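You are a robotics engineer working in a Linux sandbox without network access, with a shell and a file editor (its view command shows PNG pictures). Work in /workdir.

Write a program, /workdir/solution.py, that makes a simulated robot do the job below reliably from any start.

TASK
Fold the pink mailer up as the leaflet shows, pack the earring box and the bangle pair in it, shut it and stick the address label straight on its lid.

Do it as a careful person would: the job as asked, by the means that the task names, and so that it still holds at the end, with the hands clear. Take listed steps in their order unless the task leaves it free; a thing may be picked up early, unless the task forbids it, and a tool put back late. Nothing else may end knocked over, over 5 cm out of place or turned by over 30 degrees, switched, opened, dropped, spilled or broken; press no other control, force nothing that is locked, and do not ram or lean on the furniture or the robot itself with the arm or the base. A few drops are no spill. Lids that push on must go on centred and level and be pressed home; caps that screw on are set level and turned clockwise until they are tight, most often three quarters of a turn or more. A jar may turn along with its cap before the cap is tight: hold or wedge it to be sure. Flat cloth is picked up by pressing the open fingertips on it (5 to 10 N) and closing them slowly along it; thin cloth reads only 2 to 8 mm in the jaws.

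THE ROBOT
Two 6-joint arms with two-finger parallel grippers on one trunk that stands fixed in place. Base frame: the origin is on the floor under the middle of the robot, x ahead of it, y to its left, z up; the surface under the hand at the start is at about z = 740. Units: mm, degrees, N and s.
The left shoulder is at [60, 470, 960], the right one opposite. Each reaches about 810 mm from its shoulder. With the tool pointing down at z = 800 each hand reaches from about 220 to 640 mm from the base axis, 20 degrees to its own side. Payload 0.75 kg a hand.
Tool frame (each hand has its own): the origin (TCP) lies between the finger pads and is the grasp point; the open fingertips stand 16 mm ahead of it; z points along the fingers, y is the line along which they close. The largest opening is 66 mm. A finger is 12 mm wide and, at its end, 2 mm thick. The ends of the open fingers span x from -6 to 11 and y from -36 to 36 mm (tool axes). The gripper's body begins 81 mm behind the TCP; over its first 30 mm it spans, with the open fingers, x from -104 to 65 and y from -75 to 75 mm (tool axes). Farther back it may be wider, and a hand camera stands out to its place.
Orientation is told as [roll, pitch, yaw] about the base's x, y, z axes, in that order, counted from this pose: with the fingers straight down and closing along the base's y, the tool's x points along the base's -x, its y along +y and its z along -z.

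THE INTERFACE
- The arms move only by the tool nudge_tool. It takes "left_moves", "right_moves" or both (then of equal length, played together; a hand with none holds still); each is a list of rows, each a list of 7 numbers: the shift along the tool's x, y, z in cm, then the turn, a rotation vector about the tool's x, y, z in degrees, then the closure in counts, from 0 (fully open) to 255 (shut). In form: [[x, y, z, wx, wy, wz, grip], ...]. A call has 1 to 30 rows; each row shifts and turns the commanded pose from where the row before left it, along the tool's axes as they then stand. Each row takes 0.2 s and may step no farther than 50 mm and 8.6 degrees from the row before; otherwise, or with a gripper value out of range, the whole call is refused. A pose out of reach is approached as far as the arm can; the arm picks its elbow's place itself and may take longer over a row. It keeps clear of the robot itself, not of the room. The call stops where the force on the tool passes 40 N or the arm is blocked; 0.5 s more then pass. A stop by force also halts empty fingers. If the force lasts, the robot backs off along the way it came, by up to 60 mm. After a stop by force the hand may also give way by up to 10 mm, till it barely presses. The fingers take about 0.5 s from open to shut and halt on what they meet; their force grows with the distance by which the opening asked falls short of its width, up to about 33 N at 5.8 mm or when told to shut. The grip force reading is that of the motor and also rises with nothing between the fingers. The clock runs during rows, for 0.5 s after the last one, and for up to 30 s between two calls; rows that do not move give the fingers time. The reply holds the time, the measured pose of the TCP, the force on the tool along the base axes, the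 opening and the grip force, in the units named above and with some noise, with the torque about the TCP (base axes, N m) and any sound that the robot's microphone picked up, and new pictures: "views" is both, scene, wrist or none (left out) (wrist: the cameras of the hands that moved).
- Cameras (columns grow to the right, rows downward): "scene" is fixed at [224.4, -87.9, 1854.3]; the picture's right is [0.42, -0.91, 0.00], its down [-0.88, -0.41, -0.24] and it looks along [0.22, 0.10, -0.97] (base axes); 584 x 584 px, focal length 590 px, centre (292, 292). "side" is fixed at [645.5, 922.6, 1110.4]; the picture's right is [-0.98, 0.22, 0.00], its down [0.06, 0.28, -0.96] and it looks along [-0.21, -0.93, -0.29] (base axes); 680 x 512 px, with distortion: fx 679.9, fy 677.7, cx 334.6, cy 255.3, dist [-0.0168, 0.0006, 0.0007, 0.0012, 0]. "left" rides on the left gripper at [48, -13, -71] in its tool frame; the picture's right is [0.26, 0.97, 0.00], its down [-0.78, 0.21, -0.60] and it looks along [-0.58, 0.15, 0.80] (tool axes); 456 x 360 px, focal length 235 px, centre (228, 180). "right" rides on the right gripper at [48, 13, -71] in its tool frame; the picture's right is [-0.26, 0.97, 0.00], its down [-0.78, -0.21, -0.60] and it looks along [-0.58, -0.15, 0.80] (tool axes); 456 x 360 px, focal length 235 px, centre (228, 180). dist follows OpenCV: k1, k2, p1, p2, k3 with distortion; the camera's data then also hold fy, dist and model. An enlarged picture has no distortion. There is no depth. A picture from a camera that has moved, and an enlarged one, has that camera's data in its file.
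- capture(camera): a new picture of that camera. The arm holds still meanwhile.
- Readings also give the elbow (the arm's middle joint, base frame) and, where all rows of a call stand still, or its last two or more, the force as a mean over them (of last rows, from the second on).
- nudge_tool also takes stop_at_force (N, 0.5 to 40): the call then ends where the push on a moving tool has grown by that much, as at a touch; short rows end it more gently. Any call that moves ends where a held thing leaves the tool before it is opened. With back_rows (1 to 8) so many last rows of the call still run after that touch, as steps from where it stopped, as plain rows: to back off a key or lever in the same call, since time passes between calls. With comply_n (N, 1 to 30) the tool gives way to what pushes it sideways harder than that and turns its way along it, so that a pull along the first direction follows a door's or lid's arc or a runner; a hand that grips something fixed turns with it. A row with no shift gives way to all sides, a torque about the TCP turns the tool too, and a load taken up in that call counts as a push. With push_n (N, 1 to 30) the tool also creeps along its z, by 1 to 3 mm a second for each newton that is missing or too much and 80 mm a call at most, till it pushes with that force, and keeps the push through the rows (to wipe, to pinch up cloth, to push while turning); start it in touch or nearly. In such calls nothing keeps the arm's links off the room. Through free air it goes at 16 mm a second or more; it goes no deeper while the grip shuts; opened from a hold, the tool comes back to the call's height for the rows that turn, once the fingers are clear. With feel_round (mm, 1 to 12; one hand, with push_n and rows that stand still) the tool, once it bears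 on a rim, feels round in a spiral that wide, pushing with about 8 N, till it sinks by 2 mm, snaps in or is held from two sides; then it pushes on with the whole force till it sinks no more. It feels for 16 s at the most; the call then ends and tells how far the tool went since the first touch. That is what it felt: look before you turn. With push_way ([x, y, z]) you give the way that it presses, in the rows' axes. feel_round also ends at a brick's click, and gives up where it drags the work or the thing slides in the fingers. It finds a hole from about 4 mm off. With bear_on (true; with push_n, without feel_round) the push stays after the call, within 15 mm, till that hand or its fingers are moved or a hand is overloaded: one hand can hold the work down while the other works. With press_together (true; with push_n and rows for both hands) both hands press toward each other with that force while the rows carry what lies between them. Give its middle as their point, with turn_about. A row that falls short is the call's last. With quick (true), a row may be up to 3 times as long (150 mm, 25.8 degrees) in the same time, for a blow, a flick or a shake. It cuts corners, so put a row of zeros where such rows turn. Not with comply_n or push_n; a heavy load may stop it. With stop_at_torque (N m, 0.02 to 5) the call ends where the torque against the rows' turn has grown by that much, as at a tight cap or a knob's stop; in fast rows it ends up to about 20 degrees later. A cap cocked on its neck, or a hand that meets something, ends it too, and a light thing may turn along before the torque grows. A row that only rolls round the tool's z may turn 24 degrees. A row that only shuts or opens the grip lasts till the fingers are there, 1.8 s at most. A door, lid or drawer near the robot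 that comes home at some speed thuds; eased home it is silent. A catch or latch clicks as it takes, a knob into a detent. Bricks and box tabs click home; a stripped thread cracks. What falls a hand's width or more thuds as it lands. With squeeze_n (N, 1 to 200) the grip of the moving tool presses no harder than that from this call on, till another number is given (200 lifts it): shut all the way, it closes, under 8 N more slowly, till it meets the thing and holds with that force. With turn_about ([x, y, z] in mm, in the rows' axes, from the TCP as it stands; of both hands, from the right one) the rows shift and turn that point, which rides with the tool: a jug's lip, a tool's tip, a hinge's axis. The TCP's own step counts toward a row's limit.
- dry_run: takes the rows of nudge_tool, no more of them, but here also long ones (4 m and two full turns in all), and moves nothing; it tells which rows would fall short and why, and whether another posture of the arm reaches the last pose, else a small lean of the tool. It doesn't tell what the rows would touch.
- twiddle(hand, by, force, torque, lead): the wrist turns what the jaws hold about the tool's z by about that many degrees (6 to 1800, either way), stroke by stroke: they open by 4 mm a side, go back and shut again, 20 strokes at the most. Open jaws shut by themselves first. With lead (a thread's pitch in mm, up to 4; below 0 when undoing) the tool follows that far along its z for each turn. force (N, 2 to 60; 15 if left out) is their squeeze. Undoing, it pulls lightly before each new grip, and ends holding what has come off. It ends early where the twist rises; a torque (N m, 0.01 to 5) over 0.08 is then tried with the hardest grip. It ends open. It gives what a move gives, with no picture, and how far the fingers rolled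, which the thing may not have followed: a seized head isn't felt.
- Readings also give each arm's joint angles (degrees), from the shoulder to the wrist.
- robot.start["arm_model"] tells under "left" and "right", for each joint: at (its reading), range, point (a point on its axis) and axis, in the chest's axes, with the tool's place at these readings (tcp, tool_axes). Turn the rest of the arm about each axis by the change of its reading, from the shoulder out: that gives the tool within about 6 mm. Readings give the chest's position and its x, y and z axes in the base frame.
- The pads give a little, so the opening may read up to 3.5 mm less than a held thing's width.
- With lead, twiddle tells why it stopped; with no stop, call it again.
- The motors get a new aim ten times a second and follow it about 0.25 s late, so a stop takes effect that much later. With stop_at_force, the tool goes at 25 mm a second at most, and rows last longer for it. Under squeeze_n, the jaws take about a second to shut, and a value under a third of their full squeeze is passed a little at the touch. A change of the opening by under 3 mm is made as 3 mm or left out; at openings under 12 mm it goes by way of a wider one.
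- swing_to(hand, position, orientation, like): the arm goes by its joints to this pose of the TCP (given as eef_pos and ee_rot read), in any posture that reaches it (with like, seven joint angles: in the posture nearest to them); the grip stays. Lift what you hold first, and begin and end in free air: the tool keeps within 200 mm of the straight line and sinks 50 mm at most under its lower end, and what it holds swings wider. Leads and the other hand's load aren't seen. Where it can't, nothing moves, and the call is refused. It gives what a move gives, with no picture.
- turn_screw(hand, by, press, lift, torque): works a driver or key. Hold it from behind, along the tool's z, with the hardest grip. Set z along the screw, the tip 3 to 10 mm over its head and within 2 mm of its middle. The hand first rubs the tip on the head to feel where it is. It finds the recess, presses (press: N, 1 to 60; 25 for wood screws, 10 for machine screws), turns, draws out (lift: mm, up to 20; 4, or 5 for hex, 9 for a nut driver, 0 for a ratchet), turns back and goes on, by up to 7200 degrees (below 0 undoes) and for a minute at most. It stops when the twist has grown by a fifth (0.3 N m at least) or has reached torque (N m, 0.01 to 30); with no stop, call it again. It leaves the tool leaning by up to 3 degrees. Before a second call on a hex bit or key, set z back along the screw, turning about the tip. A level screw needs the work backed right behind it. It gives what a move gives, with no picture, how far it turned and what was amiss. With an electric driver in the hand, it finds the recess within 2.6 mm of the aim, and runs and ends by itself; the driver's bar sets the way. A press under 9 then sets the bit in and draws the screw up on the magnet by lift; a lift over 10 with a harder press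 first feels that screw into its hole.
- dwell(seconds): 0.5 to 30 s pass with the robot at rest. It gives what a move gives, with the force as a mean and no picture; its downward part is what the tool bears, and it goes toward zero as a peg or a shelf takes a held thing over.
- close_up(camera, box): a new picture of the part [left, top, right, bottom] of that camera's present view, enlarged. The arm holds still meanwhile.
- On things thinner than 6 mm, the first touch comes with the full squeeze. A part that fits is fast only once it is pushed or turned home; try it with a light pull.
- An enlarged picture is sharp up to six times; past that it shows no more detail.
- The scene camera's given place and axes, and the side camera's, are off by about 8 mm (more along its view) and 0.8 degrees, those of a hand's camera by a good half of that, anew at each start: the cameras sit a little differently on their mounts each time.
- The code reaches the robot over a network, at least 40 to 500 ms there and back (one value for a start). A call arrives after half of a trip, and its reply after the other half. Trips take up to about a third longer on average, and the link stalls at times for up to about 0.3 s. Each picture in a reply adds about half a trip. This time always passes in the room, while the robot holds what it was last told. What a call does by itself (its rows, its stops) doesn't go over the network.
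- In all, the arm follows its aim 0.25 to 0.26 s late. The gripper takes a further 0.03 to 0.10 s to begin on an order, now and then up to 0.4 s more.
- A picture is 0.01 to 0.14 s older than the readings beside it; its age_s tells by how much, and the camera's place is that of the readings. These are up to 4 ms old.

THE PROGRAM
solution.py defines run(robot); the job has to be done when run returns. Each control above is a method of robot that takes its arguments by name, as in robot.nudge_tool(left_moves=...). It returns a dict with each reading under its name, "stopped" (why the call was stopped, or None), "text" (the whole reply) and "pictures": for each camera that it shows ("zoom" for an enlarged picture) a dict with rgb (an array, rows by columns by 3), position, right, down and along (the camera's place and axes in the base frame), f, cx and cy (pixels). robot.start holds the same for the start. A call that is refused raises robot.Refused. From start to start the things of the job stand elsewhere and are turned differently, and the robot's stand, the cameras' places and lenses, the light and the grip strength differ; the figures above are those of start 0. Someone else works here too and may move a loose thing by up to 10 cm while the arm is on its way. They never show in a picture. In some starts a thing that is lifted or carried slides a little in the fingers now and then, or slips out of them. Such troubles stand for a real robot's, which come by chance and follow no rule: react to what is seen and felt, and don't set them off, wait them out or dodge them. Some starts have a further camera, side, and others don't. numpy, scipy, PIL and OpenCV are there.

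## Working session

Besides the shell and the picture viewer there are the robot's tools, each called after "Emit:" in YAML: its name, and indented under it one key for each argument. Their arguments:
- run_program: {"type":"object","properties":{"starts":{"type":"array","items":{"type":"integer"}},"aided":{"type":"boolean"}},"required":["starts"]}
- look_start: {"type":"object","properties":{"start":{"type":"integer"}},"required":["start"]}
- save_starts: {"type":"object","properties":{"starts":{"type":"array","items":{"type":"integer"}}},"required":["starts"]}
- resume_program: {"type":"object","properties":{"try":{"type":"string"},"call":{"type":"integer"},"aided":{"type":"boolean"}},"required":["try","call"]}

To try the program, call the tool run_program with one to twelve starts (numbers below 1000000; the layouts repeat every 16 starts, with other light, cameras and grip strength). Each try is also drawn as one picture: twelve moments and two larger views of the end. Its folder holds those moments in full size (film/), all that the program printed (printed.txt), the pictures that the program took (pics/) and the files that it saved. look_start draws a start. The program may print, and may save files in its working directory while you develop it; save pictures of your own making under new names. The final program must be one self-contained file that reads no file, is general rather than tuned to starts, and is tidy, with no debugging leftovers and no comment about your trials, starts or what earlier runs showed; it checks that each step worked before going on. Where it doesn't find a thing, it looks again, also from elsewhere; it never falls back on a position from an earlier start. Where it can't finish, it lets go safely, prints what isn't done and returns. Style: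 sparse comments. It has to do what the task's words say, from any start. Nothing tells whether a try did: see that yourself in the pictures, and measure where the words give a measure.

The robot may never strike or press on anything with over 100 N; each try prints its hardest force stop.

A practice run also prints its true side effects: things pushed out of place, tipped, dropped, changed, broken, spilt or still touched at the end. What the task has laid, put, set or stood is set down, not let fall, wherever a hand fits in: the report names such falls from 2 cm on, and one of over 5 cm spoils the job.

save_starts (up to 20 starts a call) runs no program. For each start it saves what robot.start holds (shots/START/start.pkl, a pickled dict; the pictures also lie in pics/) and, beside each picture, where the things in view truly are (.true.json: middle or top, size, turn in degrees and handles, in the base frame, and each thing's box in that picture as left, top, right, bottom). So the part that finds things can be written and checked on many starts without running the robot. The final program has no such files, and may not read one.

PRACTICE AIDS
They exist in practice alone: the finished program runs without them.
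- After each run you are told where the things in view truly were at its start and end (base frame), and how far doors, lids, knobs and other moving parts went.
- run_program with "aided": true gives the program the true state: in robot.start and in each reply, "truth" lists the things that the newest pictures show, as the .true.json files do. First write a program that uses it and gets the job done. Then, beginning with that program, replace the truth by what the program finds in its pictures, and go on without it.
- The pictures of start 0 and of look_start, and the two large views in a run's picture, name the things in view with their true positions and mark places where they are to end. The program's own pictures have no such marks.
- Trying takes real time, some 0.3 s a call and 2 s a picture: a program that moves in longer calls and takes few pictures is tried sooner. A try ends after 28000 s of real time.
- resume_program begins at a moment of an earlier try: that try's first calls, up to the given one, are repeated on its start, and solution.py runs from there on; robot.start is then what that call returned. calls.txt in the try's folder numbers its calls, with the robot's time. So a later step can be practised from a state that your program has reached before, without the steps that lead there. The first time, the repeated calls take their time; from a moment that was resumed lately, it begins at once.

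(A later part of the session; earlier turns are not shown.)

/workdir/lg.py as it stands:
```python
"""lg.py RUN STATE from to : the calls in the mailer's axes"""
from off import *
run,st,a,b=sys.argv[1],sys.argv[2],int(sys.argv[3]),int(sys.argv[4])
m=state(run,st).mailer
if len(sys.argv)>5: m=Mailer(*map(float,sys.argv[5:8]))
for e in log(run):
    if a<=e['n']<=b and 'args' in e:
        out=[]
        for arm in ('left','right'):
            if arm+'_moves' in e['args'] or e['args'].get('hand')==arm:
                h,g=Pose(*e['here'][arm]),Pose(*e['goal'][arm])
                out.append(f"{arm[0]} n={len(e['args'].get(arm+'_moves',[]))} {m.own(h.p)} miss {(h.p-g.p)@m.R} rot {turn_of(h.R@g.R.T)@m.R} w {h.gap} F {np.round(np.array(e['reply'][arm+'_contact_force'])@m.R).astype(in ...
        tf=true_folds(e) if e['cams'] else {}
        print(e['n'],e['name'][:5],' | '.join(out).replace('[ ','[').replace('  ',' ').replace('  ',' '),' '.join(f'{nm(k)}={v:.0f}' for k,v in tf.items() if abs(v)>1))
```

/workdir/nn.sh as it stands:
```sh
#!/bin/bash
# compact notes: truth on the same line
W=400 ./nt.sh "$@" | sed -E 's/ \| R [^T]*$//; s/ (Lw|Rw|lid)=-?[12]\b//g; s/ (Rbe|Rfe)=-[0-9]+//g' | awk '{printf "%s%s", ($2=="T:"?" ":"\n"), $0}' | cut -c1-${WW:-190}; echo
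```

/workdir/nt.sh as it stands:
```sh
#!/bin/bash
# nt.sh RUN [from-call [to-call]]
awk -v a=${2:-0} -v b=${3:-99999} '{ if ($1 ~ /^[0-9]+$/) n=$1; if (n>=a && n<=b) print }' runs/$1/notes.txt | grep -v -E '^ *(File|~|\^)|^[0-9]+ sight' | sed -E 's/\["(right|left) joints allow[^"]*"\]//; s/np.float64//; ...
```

View /workdir/runs/057_start3/film.png

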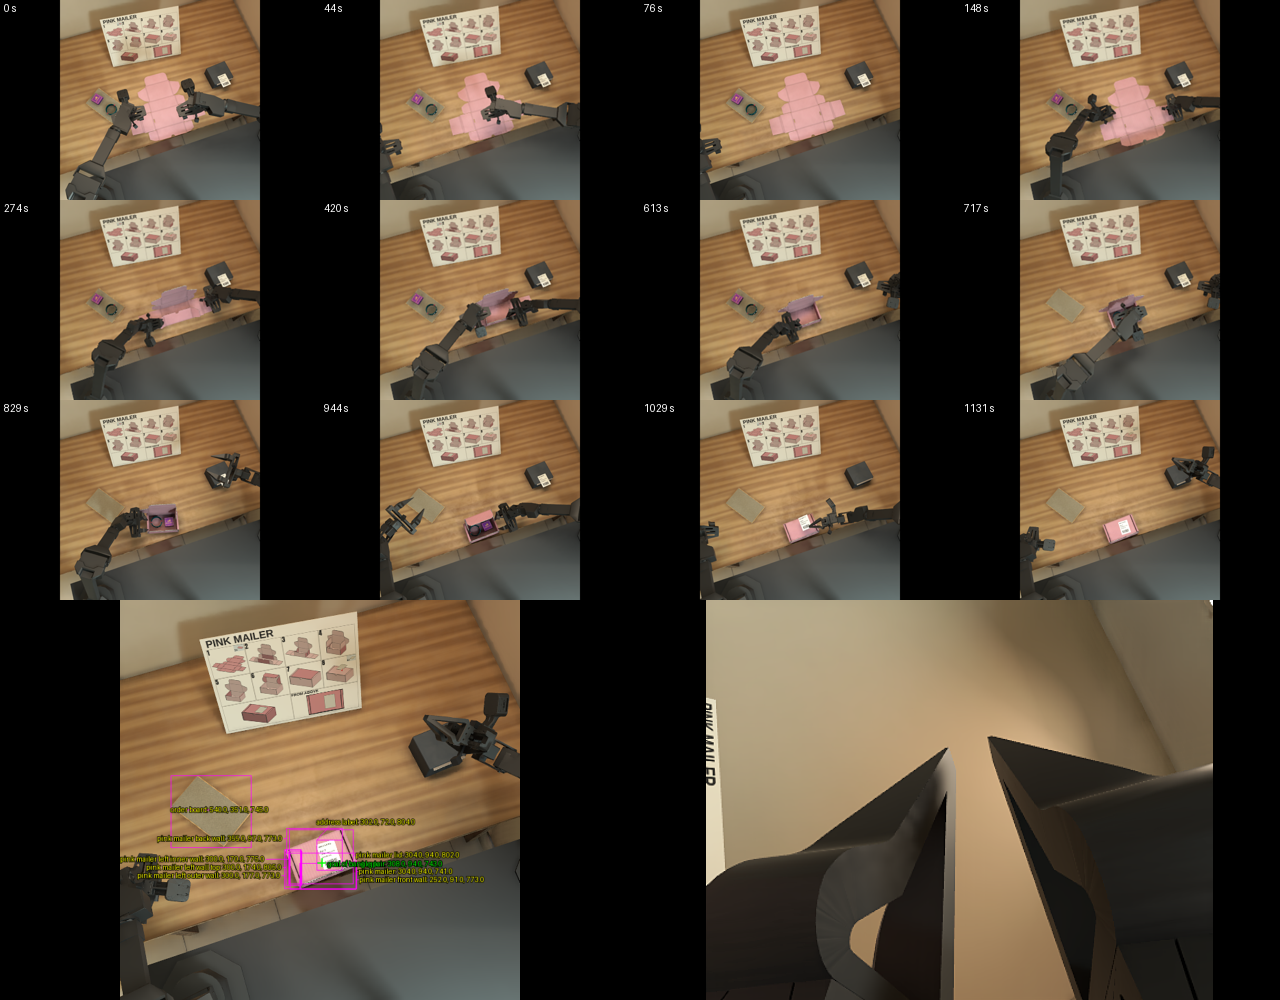

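```bash
cd /workdir && python3 lg.py 057_start15 s5 318 353 | cut -c1-220; ./nn.sh 057_start3 | grep -v -E '^[0-9]+ (pried|released|ear over|drawn|ironed|low|raised|slid|back|free|deep|top over|side pinched|wing|tuck)' | cut -c1-200
```

```text
318 captu  Lw=1 Lt=82 Lo=90 Lbe=90 Li=97 Lfe=90 Rw=3
319 nudge l n=30 [-471.9 -79.7 179.9] miss [14.1 3.9 -5.3] rot [4.9 -2.8 11.6] w 66.0 F [0 0 -1] 
320 nudge l n=2 [-487.3 -85.2 185.1] miss [-1.3 -1.6 -0.1] rot [0.2 -0.1 0.4] w 66.0 F [1 1 0] 
321 nudge l n=12 [-166.6 97.4 77.7] miss [-3.7 -1. -0.7] rot [0. 0.1 -0.4] w 66.0 F [-3 -2 1] 
322 nudge l n=1 [-166. 98. 77.1] miss [-3.1 -0.4 -1.3] rot [0.1 0. -0.5] w 66.0 F [-3 -3 1] 
323 captu  Lw=1 Lbe=90 Lt=82 Lo=90 Li=97 Lfe=90 B=90
324 nudge l n=5 [-161.8 114.4 66.7] miss [11. 12.9 27.7] rot [3. -4.1 1. ] w 66.0 F [2 3 23] 
325 nudge l n=6 [-179. 138.7 58.6] miss [0.8 33.9 46.5] rot [5.3 -5.8 4.5] w 66.0 F [-4 7 29] 
326 nudge l n=8 [-187.9 125.2 31.5] miss [-24.3 28. -43. ] rot [2.7 -1.8 2. ] w 66.0 F [1 1 6] 
327 swing l n=0 [-187.7 125.2 32.4] miss [-24.1 28. -42.2] rot [2.6 -1.8 2.1] w 65.9 F [-1 -2 1] 
328 nudge l n=3 [-187.8 125. 32.5] miss [0. -0.2 0.9] rot [-0.1 -0. 0.1] w 66.0 F [-1 -2 0] 
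329 nudge l n=13 [-177.6 118.1 128.3] miss [0.2 -0.2 -1.5] rot [-0.2 -0.1 0.1] w 66.0 F [0 0 -2] 
330 nudge l n=12 [-490.5 -88.7 188. ] miss [-0.5 1.4 0.4] rot [-0.1 -0.2 -0.1] w 66.0 F [1 2 0] 
331 swing r n=0 [406.1 -54.6 173.8] miss [1.2 -5.3 -1.1] rot [-0.6 -0. 0.2] w 25.4 F [0 1 0] 
332 nudge r n=1 [404.2 -52.2 173.4] miss [-0.1 -1.9 -1.5] rot [-0.4 0. -0. ] w 25.4 F [2 -2 0] 
333 close  Rw=3 Rt=80 Ro=90 Rbe=90 Ri=99 Rfe=90 B=90
334 captu  Rw=3 Rt=80 Ro=90 Rbe=90 Ri=99 Rfe=90 B=90
335 close  Rw=3 Rt=80 Ro=90 Rbe=90 Ri=99 Rfe=90 B=90
336 nudge l n=15 [-374.5 41.6 192.1] miss [-0.6 0.8 -1.6] rot [-0.2 -0.1 0.5] w 66.0 F [-1 -1 0] 
337 nudge l n=8 [-183.3 88.2 73.6] miss [1.5 -1.3 -1. ] rot [-0.1 -0.1 -0.2] w 66.0 F [-2 -2 1] 
338 nudge l n=1 [-182.9 88.6 73.4] miss [1.8 -0.9 -1.2] rot [-0.1 -0.1 -0.2] w 66.0 F [-2 -3 1] 
339 captu  Lw=-2 Lt=82 Lo=90 Lbe=90 Li=97 Lfe=90 B=90 F=90
340 nudge l n=19 [-171.7 96.2 38.4] miss [1. -1.3 -0.3] rot [0. -0. -0.4] w 66.0 F [-2 -3 0] 
341 nudge l n=2 [-174.1 98.2 38.3] miss [-1.3 0.7 -0.4] rot [-0.3 0.2 0.2] w 66.0 F [-2 -3 1] 
342 nudge l n=2 [-172.6 98.5 38.3] miss [0.1 1. -0.5] rot [0. -0. 0.3] w 66.0 F [2 3 -2] 
343 nudge l n=6 [-178.4 101.1 11.7] miss [1.3 0.2 -0.2] rot [0.1 -0.4 -0.2] w 66.0 F [0 1 3] 
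344 nudge l n=12 [-179.9 101.3 11.8] miss [-0.1 0.4 -0. ] rot [0.2 -0.1 -0.1] w 48.4 F [0 0 5] 
345 nudge l n=30 [-167. 75.9 95.2] miss [-212. 68.6 -0.7] rot [0.1 0.2 -0.1] w 48.4 F [-2 -2 0] 
346 nudge l n=19 [45. 5.9 94.9] miss [0. -1.4 -1. ] rot [-0. 0.3 -0.3] w 48.4 F [-5 -3 0] 
347 nudge l n=10 [43.7 11.1 43.1] miss [-3.7 -3.9 25.2] rot [-0.1 0.8 -0.3] w 0.0 F [-4 -1 0] 
348 swing l n=0 [46.5 12.9 41.5] miss [-0.9 -2. 23.6] rot [0.2 -0.1 -0.4] w 0.0 F [-2 -1 1] 
349 swing r n=0 [402.7 -49.6 174.8] miss [-1.6 0.7 -0.1] rot [-0. 0.1 0.2] w 25.4 F [0 0 0] 
350 nudge l n=3 [49.9 16. 23.2] miss [2.5 1.1 5.3] rot [0.5 -0.4 0. ] w 0.0 F [-5 -3 4] 
351 nudge l n=2 [51. 16.3 23.1] miss [3.6 1.4 5.2] rot [0.3 -0.9 0.2] w 0.0 F [2 2 10] 
352 nudge l n=4 [51.4 17.2 22.6] miss [4. 2.2 16.2] rot [0.4 -1.1 0.2] w 0.0 F [-8 -5 17] 
353 swing l n=0 [52.3 17.9 23.3] miss [4.9 2.9 16.9] rot [0.6 -1.3 0.2] w 0.0 F [-1 -1 2] 

0 == 0 find the things 
55 survey [([1. , -0.1, 0.2, -2.5, 1.2, 1. ]), ([0.9, 0.1, 0.1, -2. , 0.9, 0.4])] [('earring box', ([575.4, 382. , 751. ]), 41), ('bangle pair', ([492.5, 321.2, 751. ]), 0), ('address label'
56 look 356 33 -92.0 s=0.93 T: | [-1. 6.2 1. ] 0 0
56 == 1 fold the back wall up None
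57 look 356 33 -92.0 s=0.94 B=0 T: | [-1. 6.2 1. ] 0 0
66 look 318 -11 -90.3 s=0.95 T: | [-0.4 6.3 2. ] 0 0
73 look 309 -16 -90.7 s=0.95 T: | [-0.4 5.6 2. ] -0 0
100 look 309 -17 -90.8 s=0.68 B=87 T: B=87 Rfe=1 Rw=4 | [-0. 6.3 1. ] -0 0
102 == 2 fold the front wall up 196.3
103 look 308 -18 -90.9 s=0.65 F=1 T: Lbe=-13 Rw=4 | [-0.2 5.6 2. ] -0 0
111 look 355 -22 -89.9 s=0.55 T: Lbe=-13 Rw=4 | [-0.6 6.5 2. ] -0 0
136 look 357 -23 -90.3 s=0.47 T: B=83 F=88 Rw=4 | [-0.3 6.1 2. ] 0 0
138 == 3 lock the left side wall 288.2
139 look 356 -24 -90.5 s=0.50 T: Lbe=-13 Rw=4 | [-0.5 5.7 1. ] -0 0
146 look 360 -24 -90.3 s=0.81 B=83 Lbe=-13 Lfe=-13 T: B=82 Lfe=-13 Rw=4 | [-0.1 5.9 2. ] 0 0
155 look 360 -25 -90.5 s=0.75 B=75 Lbe=95 Lfe=-14 T: B=74 F=88 Lbe=94 Lfe=-13 Rw=4 | [-0.7 6.3 2. ] -1 0
162 look 359 -25 -90.5 s=0.77 B=89 Lbe=96 Lfe=-14 T: B=87 F=88 Lbe=94 Lfe=-13 Rw=4 | [0.2 6.5 2. ] -0 0
170 look 359 -25 -90.6 s=0.74 B=89 Lbe=96 Lfe=99 T: B=87 F=88 Lbe=94 Lfe=98 Rw=4 | [-0.1 6.7 2. ] -0 0
198  SOUND ['heard: click', 'stopped in row 10 (left hand): the held thing left the tool; the commanded pose is now the measured one']
200 squeezed L [-79.8 -19.3 8.2] miss [1.8 0.8 6. ] w 8.8 F [-1 0 10]
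204 == 4 lock the right side wall 457.9
205 look 358 -26 -89.9 s=0.53 T: Lt=80 Rw=4 | [-0.5 6.7 1. ] -0 0
216 look 360 51 -89.2 s=0.75 B=90 T: B=88 Li=99 Lt=80 | [-1. 6.5 2. ] 0 0
225 look 360 52 -89.2 s=0.79 B=91 Rbe=100 T: B=90 Li=99 Lt=80 Rbe=100 | [-0.2 6.2 2. ] 0 0
234 look 360 52 -89.2 s=0.76 B=91 Rbe=100 Rfe=96 T: B=90 Li=99 Lt=80 Rbe=100 Rfe=95 | [-0.9 6.2 2. ] 0 0
260  SOUND ['heard: click', 'stopped in row 6 (right hand): the held thing left the tool; the commanded pose is now the measured one']
264 squeezed L [-33.5 -50.9 47.3] miss [6.7 7.4 13.6] w 2.3 F [1 1 15]
268 == 5 pack the earring box 618.5
270 look 361 53 -88.3 s=0.43 T: Li=99 Lt=81 Rw=4 | [-0.5 4.9 1. ] -1 0
274 seen earring box (([4. , -0.1, -2.7]), 0, 748) [585.0, 383.0, 760.0]
279 gripped L [-325. 231.2 13.5] miss [-1.7 1.7 0.2] w 48.5 F [-1 -3 2]
285 down L [14.9 7.2 5.8] miss [-2.1 -0.8 -0.6] w 48.5 F [-2 -2 2] 
290 lies earring box (([14.1, 4.6, 2.9]), 0) [14.6 10.5 12. ] 290  T: B=90 Lt=81 Ri=96 Rw=4 Rt=84 | [-0.5 4.9 1. ] -1 0
296 lies earring box (([35.9, 7.8, 2.9]), 4) [36.7 13.8 12. ] 296  T: B=90 Lt=81 Ri=96 Rw=4 Rt=84 | [-0.5 4.9 1. ] -1 0
298 == 6 pack the bangle pair 678.1
300 look 361 53 -88.2 s=0.44 T: Lt=81 Ri=96 Rw=4 Rt=84 | [-0.4 5. 1. ] -1 0
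303 seen bangle pair (([0.9, 0.6, -2.1]), -30, 749) [499.0, 322.0, 761.0]
307 gripped L [-239.4 157.6 17.1] miss [0.7 1.9 0.2] w 2.9 F [0 -1 1]
313 down L [-1.9 9.9 9.2] miss [-0.7 1.9 -0.2] w 2.7 F [-3 -2 0] 
318 lies bangle pair (([-30.3, 8.1, 2.9]), -2) [-30.1 14.9 13. ] 318  T: B=90 Li=99 Lt=81 Ri=96 Rw=4 Rt=84 | [2.6 5.9 1. ] 0 0
320 == 7 fold the lid's right wing 720.8
321 look 362 50 -88.0 s=0.47 Rw=6 T: Lt=81 Ri=96 Rw=4 Rt=84 | [-1.1 5.4 1. ] 0 0
337 look 365 84 -86.7 s=0.42 Rw=6 T: Li=99 Lt=81 Rw=4 | [-0.9 5.3 1. ] -0 0
354 look 333 71 -106.6 s=0.33 lid=4 Rw=9 T: B=91 Li=98 Lt=81 Rt=84 | [-2.4 5.3 3. ] -0 1
354 TROUBLE Traceback (most recent call last):
 return step(*arguments)
 self.fold(("wing", 1), self.right.fold_wing, 85, 92, spans)
 raise Trouble("the mailer has shifted")
<run_path>.Trouble: the mailer has shifted

362 look 330 70 -104.8 s=0.37 lid=4 Rw=9 T: Li=98 Lt=81 Rw=7 Rt=84 | [-3.2 5.1 1. ] -0 0
374 look 330 71 -104.7 s=0.41 Rw=94 T: B=90 Li=98 Lt=81 Rw=92 | [-2.9 5.5 2. ] -0 0
376 == 8 shut the lid 833.9
378 look 330 70 -104.8 s=0.43 tuck=-2 T: Li=98 Lt=81 Rw=92 | [-3.2 5.5 1. ] -0 0
396 look 330 71 -105.2 s=0.37 lid=3 tuck=58 T: B=90 Lt=81 Ri=95 Rw=92 Rt=84 tuck=60 | [-2.1 5.6 2. ] 0 0
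407 look 303 87 -86.3 s=0.31 lid=3 tuck=64 Lw=10 T: B=91 Lt=81 Ri=95 Rw=92 Rt=84 tuck=59 | [-2.8 6.2 4. ] 0 2
407 TROUBLE Traceback (most recent call last):
 return step(*arguments)
 self.fold(("wing", -1), self.left.fold_wing, 85, 92, spans | {("wing", -1): (-10, 130)})
 raise Trouble("the mailer has shifted")
<run_path>.Trouble: the mailer has shifted

415 look 301 90 -87.0 s=0.38 tuck=64 T: Li=98 Lw=6 Lt=81 Rw=92 Rt=84 tuck=59 | [-1.1 6.3 1. ] 0 0
428 look 301 90 -87.3 s=0.30 tuck=58 Lw=101 T: B=90 Lw=92 Ri=95 Rw=92 Rt=85 tuck=59 | [-0.7 5.3 3. ] 0 1
436 let go L [-2.5 -42.6 77.8] miss [-0.2 3.9 2.2] w 65.9 F [2 3 0] 
436  TIGHT {'plate left': 6}
437 pressed L [-4.9 -49.1 55. ] miss [6.8 2.7 12. ] w 65.9 F [-8 -4 20] 
439 off L [-0.5 -49.2 129.3] miss [-0.5 -1.4 1.8] w 65.9 F [0 -1 -2] 
442 look 300 90 -87.1 s=0.44 lid=94 tuck=72 T: B=91 Lw=92 lid=92 Ri=95 Rw=92 Rt=85 tuck=88 LABEL [447.0, -332.0, 815.0] [429.1 124.9 75. ] yaw -85.0 tilt 0 z [815.0, 816.0] size [50.0, 70.0,
444 == 9 lay the label on the lid 993.5
446 look 300 90 -87.1 s=0.41 T: B=91 lid=92 Ri=94 Rw=92 Rt=85 tuck=88 LABEL [447.0, -332.0, 815.0] [429.3 125.5 75. ] yaw -85.0 tilt 0 z [815.0, 816.0] size [50.0, 70.0, 0.0] | [0.8 5.8 1. ]
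452 close address label [0. -0. 0.] 0.0 s=1.00 452  T: Lt=81 Ri=94 Rw=92 Rt=85 LABEL [447.0, -332.0, 815.0] [429.3 125.5 75. ] yaw -85.0 tilt 0 z [815.0, 816.0] size [50.0, 70.0, 0.0] | [0.8
456 pinched L [-443.6 170.1 222.4] miss [-2.7 -4.3 0.1] w 65.9 F [0 0 0]
461 close address label [0. 0. 0.] 0.0 s=0.00 461  T: B=91 Lt=81 lid=92 Ri=94 Rw=92 Rt=85 tuck=88 LABEL [310.0, 68.0, 884.0] [23. 8.7 144. ] yaw -87.0 tilt 18 z [874.0, 893.0] size [50.0, 70
463 look 300 91 -87.1 s=0.40 T: B=91 Lt=81 lid=92 Ri=94 Rw=92 Rt=85 tuck=88 LABEL [310.0, 68.0, 884.0] [23. 8.7 144. ] yaw -87.0 tilt 18 z [874.0, 893.0] size [50.0, 70.0, 0.0] | [0.8 5.8 1.
467 close address label [2.9 3. 0. ] 1.1 s=0.56 467  T: B=91 Lt=81 lid=92 Ri=94 Rw=92 Rt=85 tuck=88 LABEL [310.0, 67.0, 833.0] [24. 8.6 93. ] yaw -87.0 tilt 18 z [824.0, 843.0] size [50.0, 7
471 close address label [-0.5 1.4 0. ] -0.1 s=0.56 471  T: B=91 Lt=81 lid=92 Ri=94 Rw=92 Rt=85 tuck=88 LABEL [308.0, 70.0, 835.0] [20.9 6.8 95. ] yaw -89.0 tilt 18 z [826.0, 844.0] size [50.
476 tacked L [18.9 22.8 65.7] miss [6.4 2.6 10.4] w 0.0 F [1 1 10]
482 == 10 press the label down 1069.2
484 look 299 92 -86.9 s=0.42 T: B=91 Li=98 Lw=92 Lt=81 lid=92 tuck=88 LABEL [303.0, 71.0, 804.0] [21.1 3.3 64. ] yaw -91.0 tilt 3 z [802.0, 806.0] size [50.0, 70.0, 0.0] | [-0.8 6.5 1. ] -0 
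494 look 298 92 -86.9 s=0.41 T: B=91 Li=98 Lw=92 Lt=81 lid=92 tuck=88 LABEL [302.0, 71.0, 804.0] [21.2 2.4 64. ] yaw -91.0 tilt 3 z [802.0, 806.0] size [50.0, 70.0, 0.0] | [-0.7 5.6 1. ] -0 
504 look 298 94 -86.9 s=0.45 T: B=91 Li=98 Lw=92 Lt=81 lid=92 tuck=88 LABEL [302.0, 72.0, 804.0] [22.5 3.1 64. ] yaw -91.0 tilt 3 z [802.0, 806.0] size [50.0, 70.0, 0.0] | [0.6 6.2 1. ] -0 0
505 close address label [0.5 -3.6 0. ] -3.9 s=1.00 505  T: B=91 Li=98 Lw=92 Lt=81 lid=92 tuck=88 LABEL [302.0, 72.0, 804.0] [22.5 3.1 64. ] yaw -91.0 tilt 3 z [802.0, 806.0] size [50.0, 70.0
505 end L [-404.3 46.6 176.9] miss [0.2 -1.6 3.3] w 0.0 F [-1 3 0] ['5.90 times; it has an f, cx and cy of its own']
```

```bash
cd /workdir && ls runs/057_start15/pics | tr '\n' ' '; ls runs/057_start15/film; python3 lg.py 057_start15 s1 54 113 | cut -c1-220 | head -40
```

```text
000_left.json 000_left.png 000_right.json 000_right.png 000_scene.json 000_scene.png 000_side.json 000_side.png 003_scene.json 003_scene.png 007_left.json 007_left.png 010_left.json 010_left.png 014_left.json 014_left.png 018_left.json 018_left.png 021_left.json 021_left.png 025_left.json 025_left.png 030_right.json 030_right.png 034_right.json 034_right.png 037_right.json 037_right.png 041_right.json 041_right.png 044_right.json 044_right.png 048_right.json 048_right.png 051_right.json 051_right.png 054_scene.json 054_scene.png 055_zoom.json 055_zoom.png 057_scene.json 057_scene.png 059_scene.json 059_scene.png 061_scene.json 061_scene.png 062_zoom.json 062_zoom.png 063_zoom.json 063_zoom.png 078_zoom.json 078_zoom.png 089_zoom.json 089_zoom.png 098_zoom.json 098_zoom.png 106_zoom.json 106_zoom.png 115_zoom.json 115_zoom.png 120_zoom.json 120_zoom.png 129_zoom.json 129_zoom.png 137_zoom.json 137_zoom.png 168_zoom.json 168_zoom.png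 172_zoom.json 172_zoom.png 181_zoom.json 181_zoom.png 208_zoom.json 208_zoom.png 209_scene.json 209_scene.png 212_zoom.json 212_zoom.png 213_scene.json 213_scene.png 219_zoom.json 219_zoom.png 231_zoom.json 231_zoom.png 238_zoom.json 238_zoom.png 247_zoom.json 247_zoom.png 273_zoom.json 273_zoom.png 274_scene.json 274_scene.png 290_zoom.json 290_zoom.png 291_scene.json 291_scene.png 302_zoom.json 302_zoom.png 311_zoom.json 311_zoom.png 321_zoom.json 321_zoom.png 363_zoom.json 363_zoom.png 364_scene.json 364_scene.png 369_left.json 369_left.png 379_zoom.json 379_zoom.png 380_scene.json 380_scene.png 381_zoom.json 381_zoom.png 385_left.json 385_left.png 411_zoom.json 411_zoom.png 412_scene.json 412_scene.png 415_left.json 415_left.png 417_scene.json 417_scene.png 425_left.json 425_left.png 428_zoom.json 428_zoom.png 429_scene.json 429_scene.png 432_left.json 432_left.png 448_left.json 448_left.png 451_zoom.json 451_zoom.png 452_scene.json 452_scene.png 466_zoom.json 466_zoom.png 467_scene.json 467_scene.png 482_zoom.json 482_zoom.png 483_scene.json 483_scene.png 486_zoom.json 486_zoom.png 487_scene.json 487_scene.png 504_zoom.json 504_zoom.png 505_scene.json 505_scene.png 514_zoom.json 514_zoom.png 515_scene.json 515_scene.png 523_zoom.json 523_zoom.png 524_scene.json 524_scene.png 536_zoom.json 536_zoom.png 537_scene.json 537_scene.png 00_0s.png
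01_48s.png
02_79s.png
03_156s.png
04_252s.png
05_375s.png
06_521s.png
07_619s.png
08_725s.png
09_874s.png
10_982s.png
11_1062s.png
54 close  
55 nudge l n=8 [-404.2 -270.4 190.1] miss [-0.4 1.8 0.4] rot [0.2 0. -0. ] w 66.0 F [-2 -2 -1] 
56 swing l n=0 [-290.3 -165.4 193.9] miss [113.5 106.7 4.2] rot [16.8 -20.1 65.6] w 66.0 F [0 -2 0] 
57 nudge r n=4 [415.7 -2. 194. ] miss [1. -0.9 1.5] rot [0.1 -0. -0.5] w 66.0 F [-1 -1 2] 
58 nudge r n=20 [396. 145.4 180.2] miss [1.4 -2.4 -4.3] rot [-0.6 0.1 -0.1] w 0.0 F [1 0 0] 
59 nudge l n=12 [-75. 27.2 68.6] miss [0. -2.7 -1.4] rot [-0.2 0.1 0. ] w 0.0 F [-2 -5 1] | r n=12 [75.7 28.4 68. ] miss [0.7 -1.5 -2. ] rot [-0.1 -0.1 -0.4] w 0.0 F [2 -2 1] 
60 nudge l n=6 [-73.3 27.5 8.2] miss [1.7 -2.5 0.2] rot [-0.2 -0. -0. ] w 0.0 F [-2 -3 1] | r n=6 [75.4 27.6 8.5] miss [0.4 -2.4 0.5] rot [-0.1 -0. 0.3] w 0.0 F [-1 0 0] 
61 nudge l n=6 [-73.3 27.3 2.1] miss [4.6 1.7 9.4] rot [0.7 -0.7 -0.3] w 0.0 F [-4 -6 9] | r n=6 [75.9 27.1 4. ] miss [-1.8 -0.9 4.6] rot [0.2 0.5 0.3] w 0.0 F [4 0 11] 
62 nudge l n=16 [-114.6 -85.9 2.9] miss [-1.9 8.4 6.7] rot [1.1 -0.5 1.1] w 0.0 F [0 4 2] | r n=16 [34.2 -26.5 4.2] miss [1. 11.8 5. ] rot [0.8 0.4 -0.7] w 0.0 F [5 3 8] 
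63 nudge l n=5 [-115.9 -87.8 50.2] miss [-1.3 -1.9 -2.7] rot [-0.5 0.1 0.1] w 0.0 F [0 0 -1] | r n=5 [35.2 -27.2 53.2] miss [1. -0.7 -1. ] rot [0.1 -0.2 0.3] w 0.0 F [0 0 -2] 
64 nudge l n=12 [-335.7 -88.4 230.6] miss [2.3 0.6 -0.9] rot [-0.3 0. -0.2] w 0.0 F [0 2 0] | r n=12 [338.2 138.2 187.4] miss [1.6 1.6 0. ] rot [-0.2 -0.2 -0. ] w 0.0 F [-1 3 0] 
65 close  
66 swing l n=0 [-328. -127.3 207.1] miss [10.1 -38.3 -24.4] rot [-11.1 2.4 -6.4] w 0.0 F [1 3 0] 
67 nudge l n=12 [-111.3 -22. 68.2] miss [1.7 -1.4 -1.8] rot [-0.1 -0.1 0. ] w 0.0 F [-2 -2 1] | r n=12 [36. 1.8 69.3] miss [1.5 -4.8 -0.7] rot [-0.1 0.1 0.2] w 0.0 F [3 -1 1] 
68 nudge l n=6 [-110.1 -21.3 7.3] miss [2.9 -0.7 -0.7] rot [-0.2 -0.1 -0.3] w 0.0 F [-1 -2 2] | r n=6 [34. 3.7 8. ] miss [-0.6 -2.9 0. ] rot [0. -0. 0.3] w 0.0 F [-1 0 1] 
69 nudge l n=5 [-111.3 -20.9 2.4] miss [4.2 3.7 7.6] rot [0.9 -0.8 0.2] w 0.0 F [-3 -1 10] | r n=5 [34.6 3.5 4.2] miss [-3.1 -1.4 5.3] rot [0.4 0.6 0.4] w 0.0 F [0 0 9] 
70 nudge l n=8 [-114.2 -58.9 2.8] miss [3.3 6.3 7.1] rot [0.9 -0.6 0.3] w 0.0 F [1 4 2] | r n=8 [33.3 2.3 4. ] miss [4. 14.2 5.1] rot [0.7 0.4 -1.2] w 0.0 F [2 5 10] 
71 nudge l n=5 [-114.3 -59.1 51.1] miss [-0.1 -0.2 -1.6] rot [-0.1 0.3 -0.3] w 0.0 F [0 0 -2] | r n=5 [35.3 2.4 52.8] miss [2. 0.1 -1.2] rot [-0.1 -0.3 -0.2] w 0.0 F [0 0 -3] 
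72 nudge l n=12 [-335.3 -101.3 221.5] miss [-0.1 1.9 -1.6] rot [-0.1 0.1 0.2] w 0.0 F [0 2 1] | r n=12 [337.5 129.6 184.4] miss [0.7 -0.1 -0.8] rot [-0.3 -0.1 0. ] w 0.0 F [0 2 0] 
73 close  
74 nudge l n=12 [-114.1 -25.5 70.2] miss [0.2 -0.7 0.2] rot [0.1 0.2 -0.2] w 0.0 F [-1 -3 0] | r n=12 [31.5 2.8 69.8] miss [-1.1 -3.1 -0.2] rot [-0. -0.2 0.2] w 0.0 F [2 -1 0] 
75 nudge l n=6 [-112.5 -25.8 7.3] miss [1.7 -1. -0.7] rot [-0.1 -0.1 -0.1] w 0.0 F [-1 -3 1] | r n=6 [30.8 2.6 7.7] miss [-1.8 -3.3 -0.3] rot [-0.3 0. 0.5] w 0.0 F [-1 0 2] 
76 nudge l n=5 [-112.8 -25.6 2.3] miss [4. 3.3 7.4] rot [0.8 -0.8 0.2] w 0.0 F [-2 0 12] | r n=5 [32.1 1.9 4.2] miss [-3.6 -2.3 5.3] rot [0.3 0.6 0.4] w 0.0 F [1 -1 10] 
77 nudge l n=7 [-115. -59.1 2.7] miss [3.2 3.6 7.1] rot [1. -0.4 0.3] w 0.0 F [3 3 2] | r n=7 [31.2 1.5 4.1] miss [2.4 11.2 5.2] rot [0.6 0.4 -1.1] w 0.0 F [3 4 10] 
78 nudge l n=5 [-115.9 -61.1 49.1] miss [-0.9 -1.9 -3.6] rot [-0.3 0.3 -0.3] w 0.0 F [0 0 -2] | r n=5 [33. 1.7 53.4] miss [1.9 0.2 -0.7] rot [0. -0.2 0.1] w 0.0 F [0 0 -2] 
79 nudge l n=12 [-335.1 -101.2 221.4] miss [0.8 2. -1.4] rot [-0. -0. 0.1] w 0.0 F [0 2 0] | r n=12 [335.8 128.4 180.8] miss [-0.8 -0.4 -4.1] rot [0. -0.4 0. ] w 0.0 F [-1 3 0] 
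80 close  
81 nudge l n=12 [-114.1 -30.3 69.8] miss [0.3 -1.8 -0.2] rot [0. 0. -0.1] w 0.0 F [-2 -3 1] | r n=12 [33.2 2.7 69.2] miss [1.7 -3.3 -0.8] rot [0.1 -0.2 0.2] w 0.0 F [3 -2 0] 
82 nudge l n=6 [-113.1 -28.9 7.6] miss [1.4 -0.5 -0.4] rot [-0. 0. 0.2] w 0.0 F [-1 -2 1] | r n=6 [30.5 2.1 7.2] miss [-1. -3.9 -0.8] rot [-0.2 0.3 0.6] w 0.0 F [-1 0 2] 
83 nudge l n=5 [-112.3 -29.5 2.5] miss [4.6 3.1 7.5] rot [0.9 -0.8 0.2] w 0.0 F [-2 0 9] | r n=5 [31.7 2.3 3.9] miss [-3. -2.1 5.1] rot [0.3 0.6 0.6] w 0.0 F [4 -2 12] 
84 nudge l n=4 [-116. -57.2 2.4] miss [2.7 3.5 6.8] rot [0.5 -0.6 0.2] w 0.0 F [1 3 2] | r n=4 [30.8 2.1 4.1] miss [2.5 10.1 5.2] rot [0.6 0.4 -0.7] w 0.0 F [5 2 11] 
85 nudge l n=5 [-115.8 -58.4 51.7] miss [0.2 -1.2 -0.7] rot [-0.1 0.2 -0.1] w 0.0 F [1 1 -2] | r n=5 [32.3 1. 52.8] miss [1.5 -1.1 -1.2] rot [0. -0.3 0.3] w 0.0 F [0 0 -1] 
86 nudge l n=12 [-334.1 -105.1 220.5] miss [0.3 1. -1.4] rot [0. -0.1 0. ] w 0.0 F [0 3 -1] | r n=12 [336.4 125.7 183.4] miss [-0. -2.7 -1.4] rot [-0.2 -0.2 0.2] w 0.0 F [0 3 0] 
87 close  
88 nudge l n=12 [-113.2 -32.3 69.7] miss [1.2 -1.5 -0.3] rot [-0.1 0. 0. ] w 0.0 F [-2 -1 0] | r n=12 [31.3 3.2 69.8] miss [0.3 -2.7 -0.2] rot [0.1 -0.2 0.3] w 0.0 F [2 -1 0] 
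89 nudge l n=6 [-111.3 -31.  6.8] miss [3.1 -0.3 -1.2] rot [0.1 -0.1 -0.1] w 0.0 F [-1 -2 1] | r n=6 [30.5 2.2 8.2] miss [-0.5 -3.7 0.2] rot [-0.2 -0.1 0.5] w 0.0 F [0 0 2] 
90 nudge l n=5 [-112.1 -31.6 2.4] miss [4.8 3.3 7.3] rot [1. -0.8 0.2] w 0.0 F [-1 -2 10] | r n=5 [30.9 2. 4. ] miss [-3.3 -2.2 5.1] rot [0.1 0.6 0.4] w 0.0 F [3 0 12] 
91 nudge l n=4 [-116.9 -54.3 2.4] miss [2.2 5. 6.8] rot [0.7 -0.6 0.5] w 0.0 F [1 3 2] | r n=4 [30.1 1.7 4.1] miss [2.1 8.6 5.3] rot [0.4 0.4 -0.9] w 0.0 F [6 1 10] 
92 nudge l n=5 [-116.5 -54.7 50. ] miss [0.4 -0.4 -2.4] rot [-0.1 0.1 0.2] w 0.0 F [0 0 -2] | r n=5 [30.8 1.3 52.6] miss [0.7 -0.4 -1.5] rot [0. -0.2 -0.2] w 0.0 F [0 0 -2] 
93 nudge l n=12 [-333.7 -106.4 221.3] miss [0.7 -0.3 -0.6] rot [0. -0. 0.2] w 0.0 F [1 2 0] | r n=12 [335.3 127.3 182.4] miss [-0.5 -0.3 -2.3] rot [-0.2 -0.1 -0.2] w 0.0 F [0 3 0] 
```

```bash
cd /workdir && python3 lg.py 057_start3 s7 321 374 | cut -c1-200; ./nt.sh 057_start3 338 354 | cut -c1-220; ls runs/057_start3/film
```

```text
321 close  Rw=4 Rt=84 Rfe=90 Ro=90 Ri=96 Rbe=90 Lw=1 Lt=81 Lo=90
322 nudge l n=30 [-332.6 63.3 213.1] miss [-4.7 -36.8 -25.4] rot [11.4 32. -45.4] w 44.1 F [0 2 0] 
323 nudge l n=8 [-328.1 101.1 240.4] miss [-0.2 1.1 1.9] rot [0.6 0.1 0.3] w 44.1 F [0 2 0] 
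324 nudge l n=11 [-29.9 -51.3 116.4] miss [1.3 -0.1 0.4] rot [-0.1 -0.1 0.5] w 44.1 F [-2 -1 1] 
325 nudge l n=6 [-30.5 -52.2 45.9] miss [0.6 -1. -0.1] rot [0. 0.1 -0.2] w 44.1 F [0 0 1] 
326 nudge l n=2 [-33.2 -48.2 43.9] miss [-2.1 3. -2.1] rot [0.1 0.3 0.7] w 44.1 F [1 -1 2] 
327 nudge l n=2 [-30.4 -53.8 45.5] miss [0.7 -2.6 -0.5] rot [-0.5 -0. -0.2] w 44.1 F [1 0 -1] 
328 nudge l n=2 [-32.3 -49.5 45.9] miss [-1.2 1.6 -0.1] rot [-0. 0.1 0.4] w 44.1 F [2 1 -2] 
329 nudge l n=5 [-31.9 -47.6 47.3] miss [-0.8 3.5 1.3] rot [0.5 -0.2 0.3] w 2.3 F [2 0 1] 
330 nudge l n=4 [-32.1 -47.7 46.9] miss [6.2 9.1 13.4] rot [1.3 -1.7 0.8] w 2.3 F [-1 0 14] 
331 nudge l n=4 [-31.2 -48.6 48. ] miss [-0. 2.6 2. ] rot [0.2 -0.3 0.5] w 2.3 F [0 0 -2] 
332 nudge l n=4 [-63.2 -47.9 47.5] miss [0.5 2.2 1.5] rot [0. -0.4 0.3] w 2.3 F [2 1 0] 
333 nudge l n=3 [-63.9 -48.2 46.8] miss [6.3 7.5 11.9] rot [1. -1.7 0.5] w 2.3 F [-1 0 14] 
334 nudge l n=10 [-83.4 -46.6 108.2] miss [0.5 1.6 1.5] rot [0. -0.2 0.2] w 24.4 F [1 1 -2] 
335 nudge l n=11 [-366.5 118.1 250.5] miss [0.8 1.7 2.2] rot [0.2 -0.1 0.3] w 24.4 F [0 2 -1] 
336 close  Lw=1 Lt=81 Lbe=90 Lo=90 Li=99 Lfe=90 Rw=4
337 captu  Lw=1 Lt=81 Lbe=90 Lo=90 Li=99 Lfe=90 Rw=4
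338 nudge l n=9 [-136.3 -11.3 111.5] miss [1.4 3. 0. ] rot [0.1 0. 0.1] w 48.3 F [-1 -2 0] 
339 nudge l n=4 [-113. -11.4 72.6] miss [-0.3 2.2 1.1] rot [0.3 -0.1 0.3] w 48.3 F [-2 -1 1] 
340 nudge l n=2 [-111.7 -12.1 71.8] miss [1. 1.5 0.3] rot [0.2 -0.2 0.2] w 48.3 F [0 -1 0] 
341 nudge l n=2 [-112.1 -15. 71.8] miss [0.6 -1.4 0.3] rot [-0.2 -0.1 -0.4] w 48.3 F [1 2 -2] 
342 nudge l n=9 [-112.1 -14.5 66.6] miss [8.1 7.8 14.7] rot [1.6 -1.9 0.4] w 48.1 F [-1 1 16] 
343 nudge r n=30 [192.8 -69.4 291.3] miss [11.1 -11.3 -23.2] rot [17.3 -5.2 10.8] w 65.9 F [2 -3 -1] 
344 nudge r n=3 [180.7 -59.6 311.3] miss [-1. -1.6 -3.2] rot [-0.4 -0.2 0.2] w 65.9 F [1 -2 -1] 
345 nudge r n=8 [124.1 113.1 143.9] miss [-2.4 -3.4 -1.1] rot [-0.8 -0.1 0.1] w 65.9 F [2 -3 1] 
346 nudge r n=4 [80.4 112.1 121.3] miss [-0.9 -3.1 -2.5] rot [-0.1 -0.1 0.3] w 65.9 F [1 -3 1] 
347 nudge r n=16 [49.7 51.6 120.9] miss [3.4 2.9 -1.5] rot [-0.4 -0.1 -0.4] w 65.9 F [3 -2 1] 
348 nudge r n=15 [ 9.9 52.9 120.8] miss [1.9 1. -1.6] rot [-0.2 -0.3 -0. ] w 8.6 F [5 -3 1] 
349 nudge r n=6 [43.8 45.2 119.7] miss [-2.6 -3.5 -2.6] rot [-0.4 0.1 0.2] w 65.1 F [-3 3 -2] 
350 nudge r n=4 [89.6 47.9 141.6] miss [-2.1 -2.1 -1.8] rot [-0.3 -0.2 0.2] w 65.1 F [-2 3 -1] 
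351 nudge r n=7 [174. -27.6 328.4] miss [-4.4 -2.2 -2.9] rot [-0.4 -0.1 0.6] w 65.1 F [-1 3 -1] 
352 close  Lt=81 Lfe=90 Lo=90 Li=98 Lbe=90 Lw=1 F=90 lid=2 B=91 Rt=84
353 captu  Lt=81 Lfe=90 Lo=90 Li=98 Lbe=90 Lw=1 F=90 lid=2 B=91 Rt=84
354 close  Lt=81 Lfe=90 Lo=90 Li=98 Lbe=90 Lw=1 F=90 lid=2 B=91 Rt=84
355 swing l n=0 [-114.2 -16.1 65.4] miss [6. 6.2 13.5] rot [1.3 -1.5 0.4] w 48.3 F [-1 -1 0] 
356 nudge l n=4 [-113. -16.1 66.1] miss [0.3 -0.6 0.4] rot [-0.2 0. 0.1] w 65.9 F [0 0 0] 
357 nudge l n=13 [-137.8 -13.7 158.6] miss [-1.8 2.2 -1. ] rot [-0.1 0.3 0.6] w 65.9 F [-1 0 -1] 
358 nudge l n=7 [-345.2 64.8 214.5] miss [-0.1 2. -0.4] rot [-0.1 0.1 0.1] w 65.9 F [0 2 0] 
359 swing r n=0 [175.4 -27.9 327.6] miss [-3. -2.4 -3.6] rot [-0.2 -0.5 0.6] w 65.1 F [0 2 -1] 
360 nudge r n=1 [192.4 -18.6 330.8] miss [-0.1 -1.2 0.4] rot [-0.2 0.1 0.2] w 65.1 F [-1 3 0] 
361 close  Rw=7 Lw=1 lid=1 Rt=84 Lt=81 Lo=90 Lfe=90 Li=98 Lbe=90
362 captu  Rw=7 Lw=1 lid=1 Rt=84 Lt=81 Lo=90 Lfe=90 Li=98 Lbe=90
363 nudge l n=8 [-125.3 -15.1 111. ] miss [0.5 -0.4 -0.5] rot [-0.2 -0. -0.1] w 48.1 F [-1 -2 1] 
364 nudge l n=4 [-101.6 -22.1 71.4] miss [0.2 -0.2 -0.1] rot [0.1 -0.1 -0.1] w 48.1 F [-1 -2 1] 
365 nudge l n=8 [-100.5 -21.8 66.8] miss [8.7 7.8 14.6] rot [1.2 -2.2 0.9] w 47.7 F [1 3 20] 
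366 nudge r n=6 [166.7 26.1 148.4] miss [1.1 0.7 1.8] rot [-0.2 0.3 0.3] w 65.1 F [0 1 2] 
367 nudge r n=4 [123.1 37.5 125.9] miss [1. -0.8 0.4] rot [-0.4 0.3 0.2] w 65.1 F [2 -3 2] 
368 nudge r n=16 [71.7 -12. 121.5] miss [3.4 1.9 -0.5] rot [-0.1 0.3 -0.6] w 65.1 F [4 -2 2] 
369 nudge r n=15 [34. 1. 120.8] miss [1.2 -0.1 -1.4] rot [-0.1 0.2 0.2] w 7.8 F [3 -3 2] 
370 nudge r n=6 [68.4 -14.6 122. ] miss [0.1 -0.7 -0. ] rot [-0.3 0.5 0.1] w 64.5 F [-1 2 -2] 
371 nudge r n=4 [109.8 -27. 144.4] miss [-1.9 -0.2 1.2] rot [0.2 0.5 0.1] w 64.5 F [-2 1 -2] 
372 nudge r n=9 [226.8 76. 396.7] miss [-1.1 -1.2 -1.3] rot [-0.4 0.5 0.4] w 64.5 F [1 -1 -1] 
373 close  Lt=81 Lo=90 Li=98 Lfe=90 Lbe=90 F=90 B=90 Rw=92
374 captu  Lt=81 Lo=90 Li=98 Lfe=90 Lbe=90 F=90 B=90 Rw=92
347 wing 85 L [-83.3 -17.5 66. ] miss [7.3 7.1 14.1] w 48.1 F [0 2 16] | R [81.1 44.8 120.9] miss [3.4 2.8 -1.5] w 65.9 F [3 -2 1] 
348 wing flat L [-84. -17.4 65.8] miss [6.6 7.1 13.9] w 48.3 F [-3 1 19] | R [41.3 47.2 120.8] miss [1.9 1. -1.6] w 8.6 F [5 -3 1] 
354 look 333 71 -106.6 s=0.33 lid=4 Rw=9 T: B=91 Li=98 Lw=1 Lt=81 lid=2 Rt=84 | [-2.4 5.3 3. ] -0 1
354 TROUBLE Traceback (most recent call last):
 return step(*arguments)
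 self.fold(("wing", 1), self.right.fold_wing, 85, 92, spans)
 raise Trouble("the mailer has shifted")
<run_path>.Trouble: the mailer has shifted

00_0s.png
01_44s.png
02_76s.png
03_148s.png
04_274s.png
05_420s.png
06_613s.png
07_717s.png
08_829s.png
09_944s.png
10_1029s.png
11_1131s.png
```

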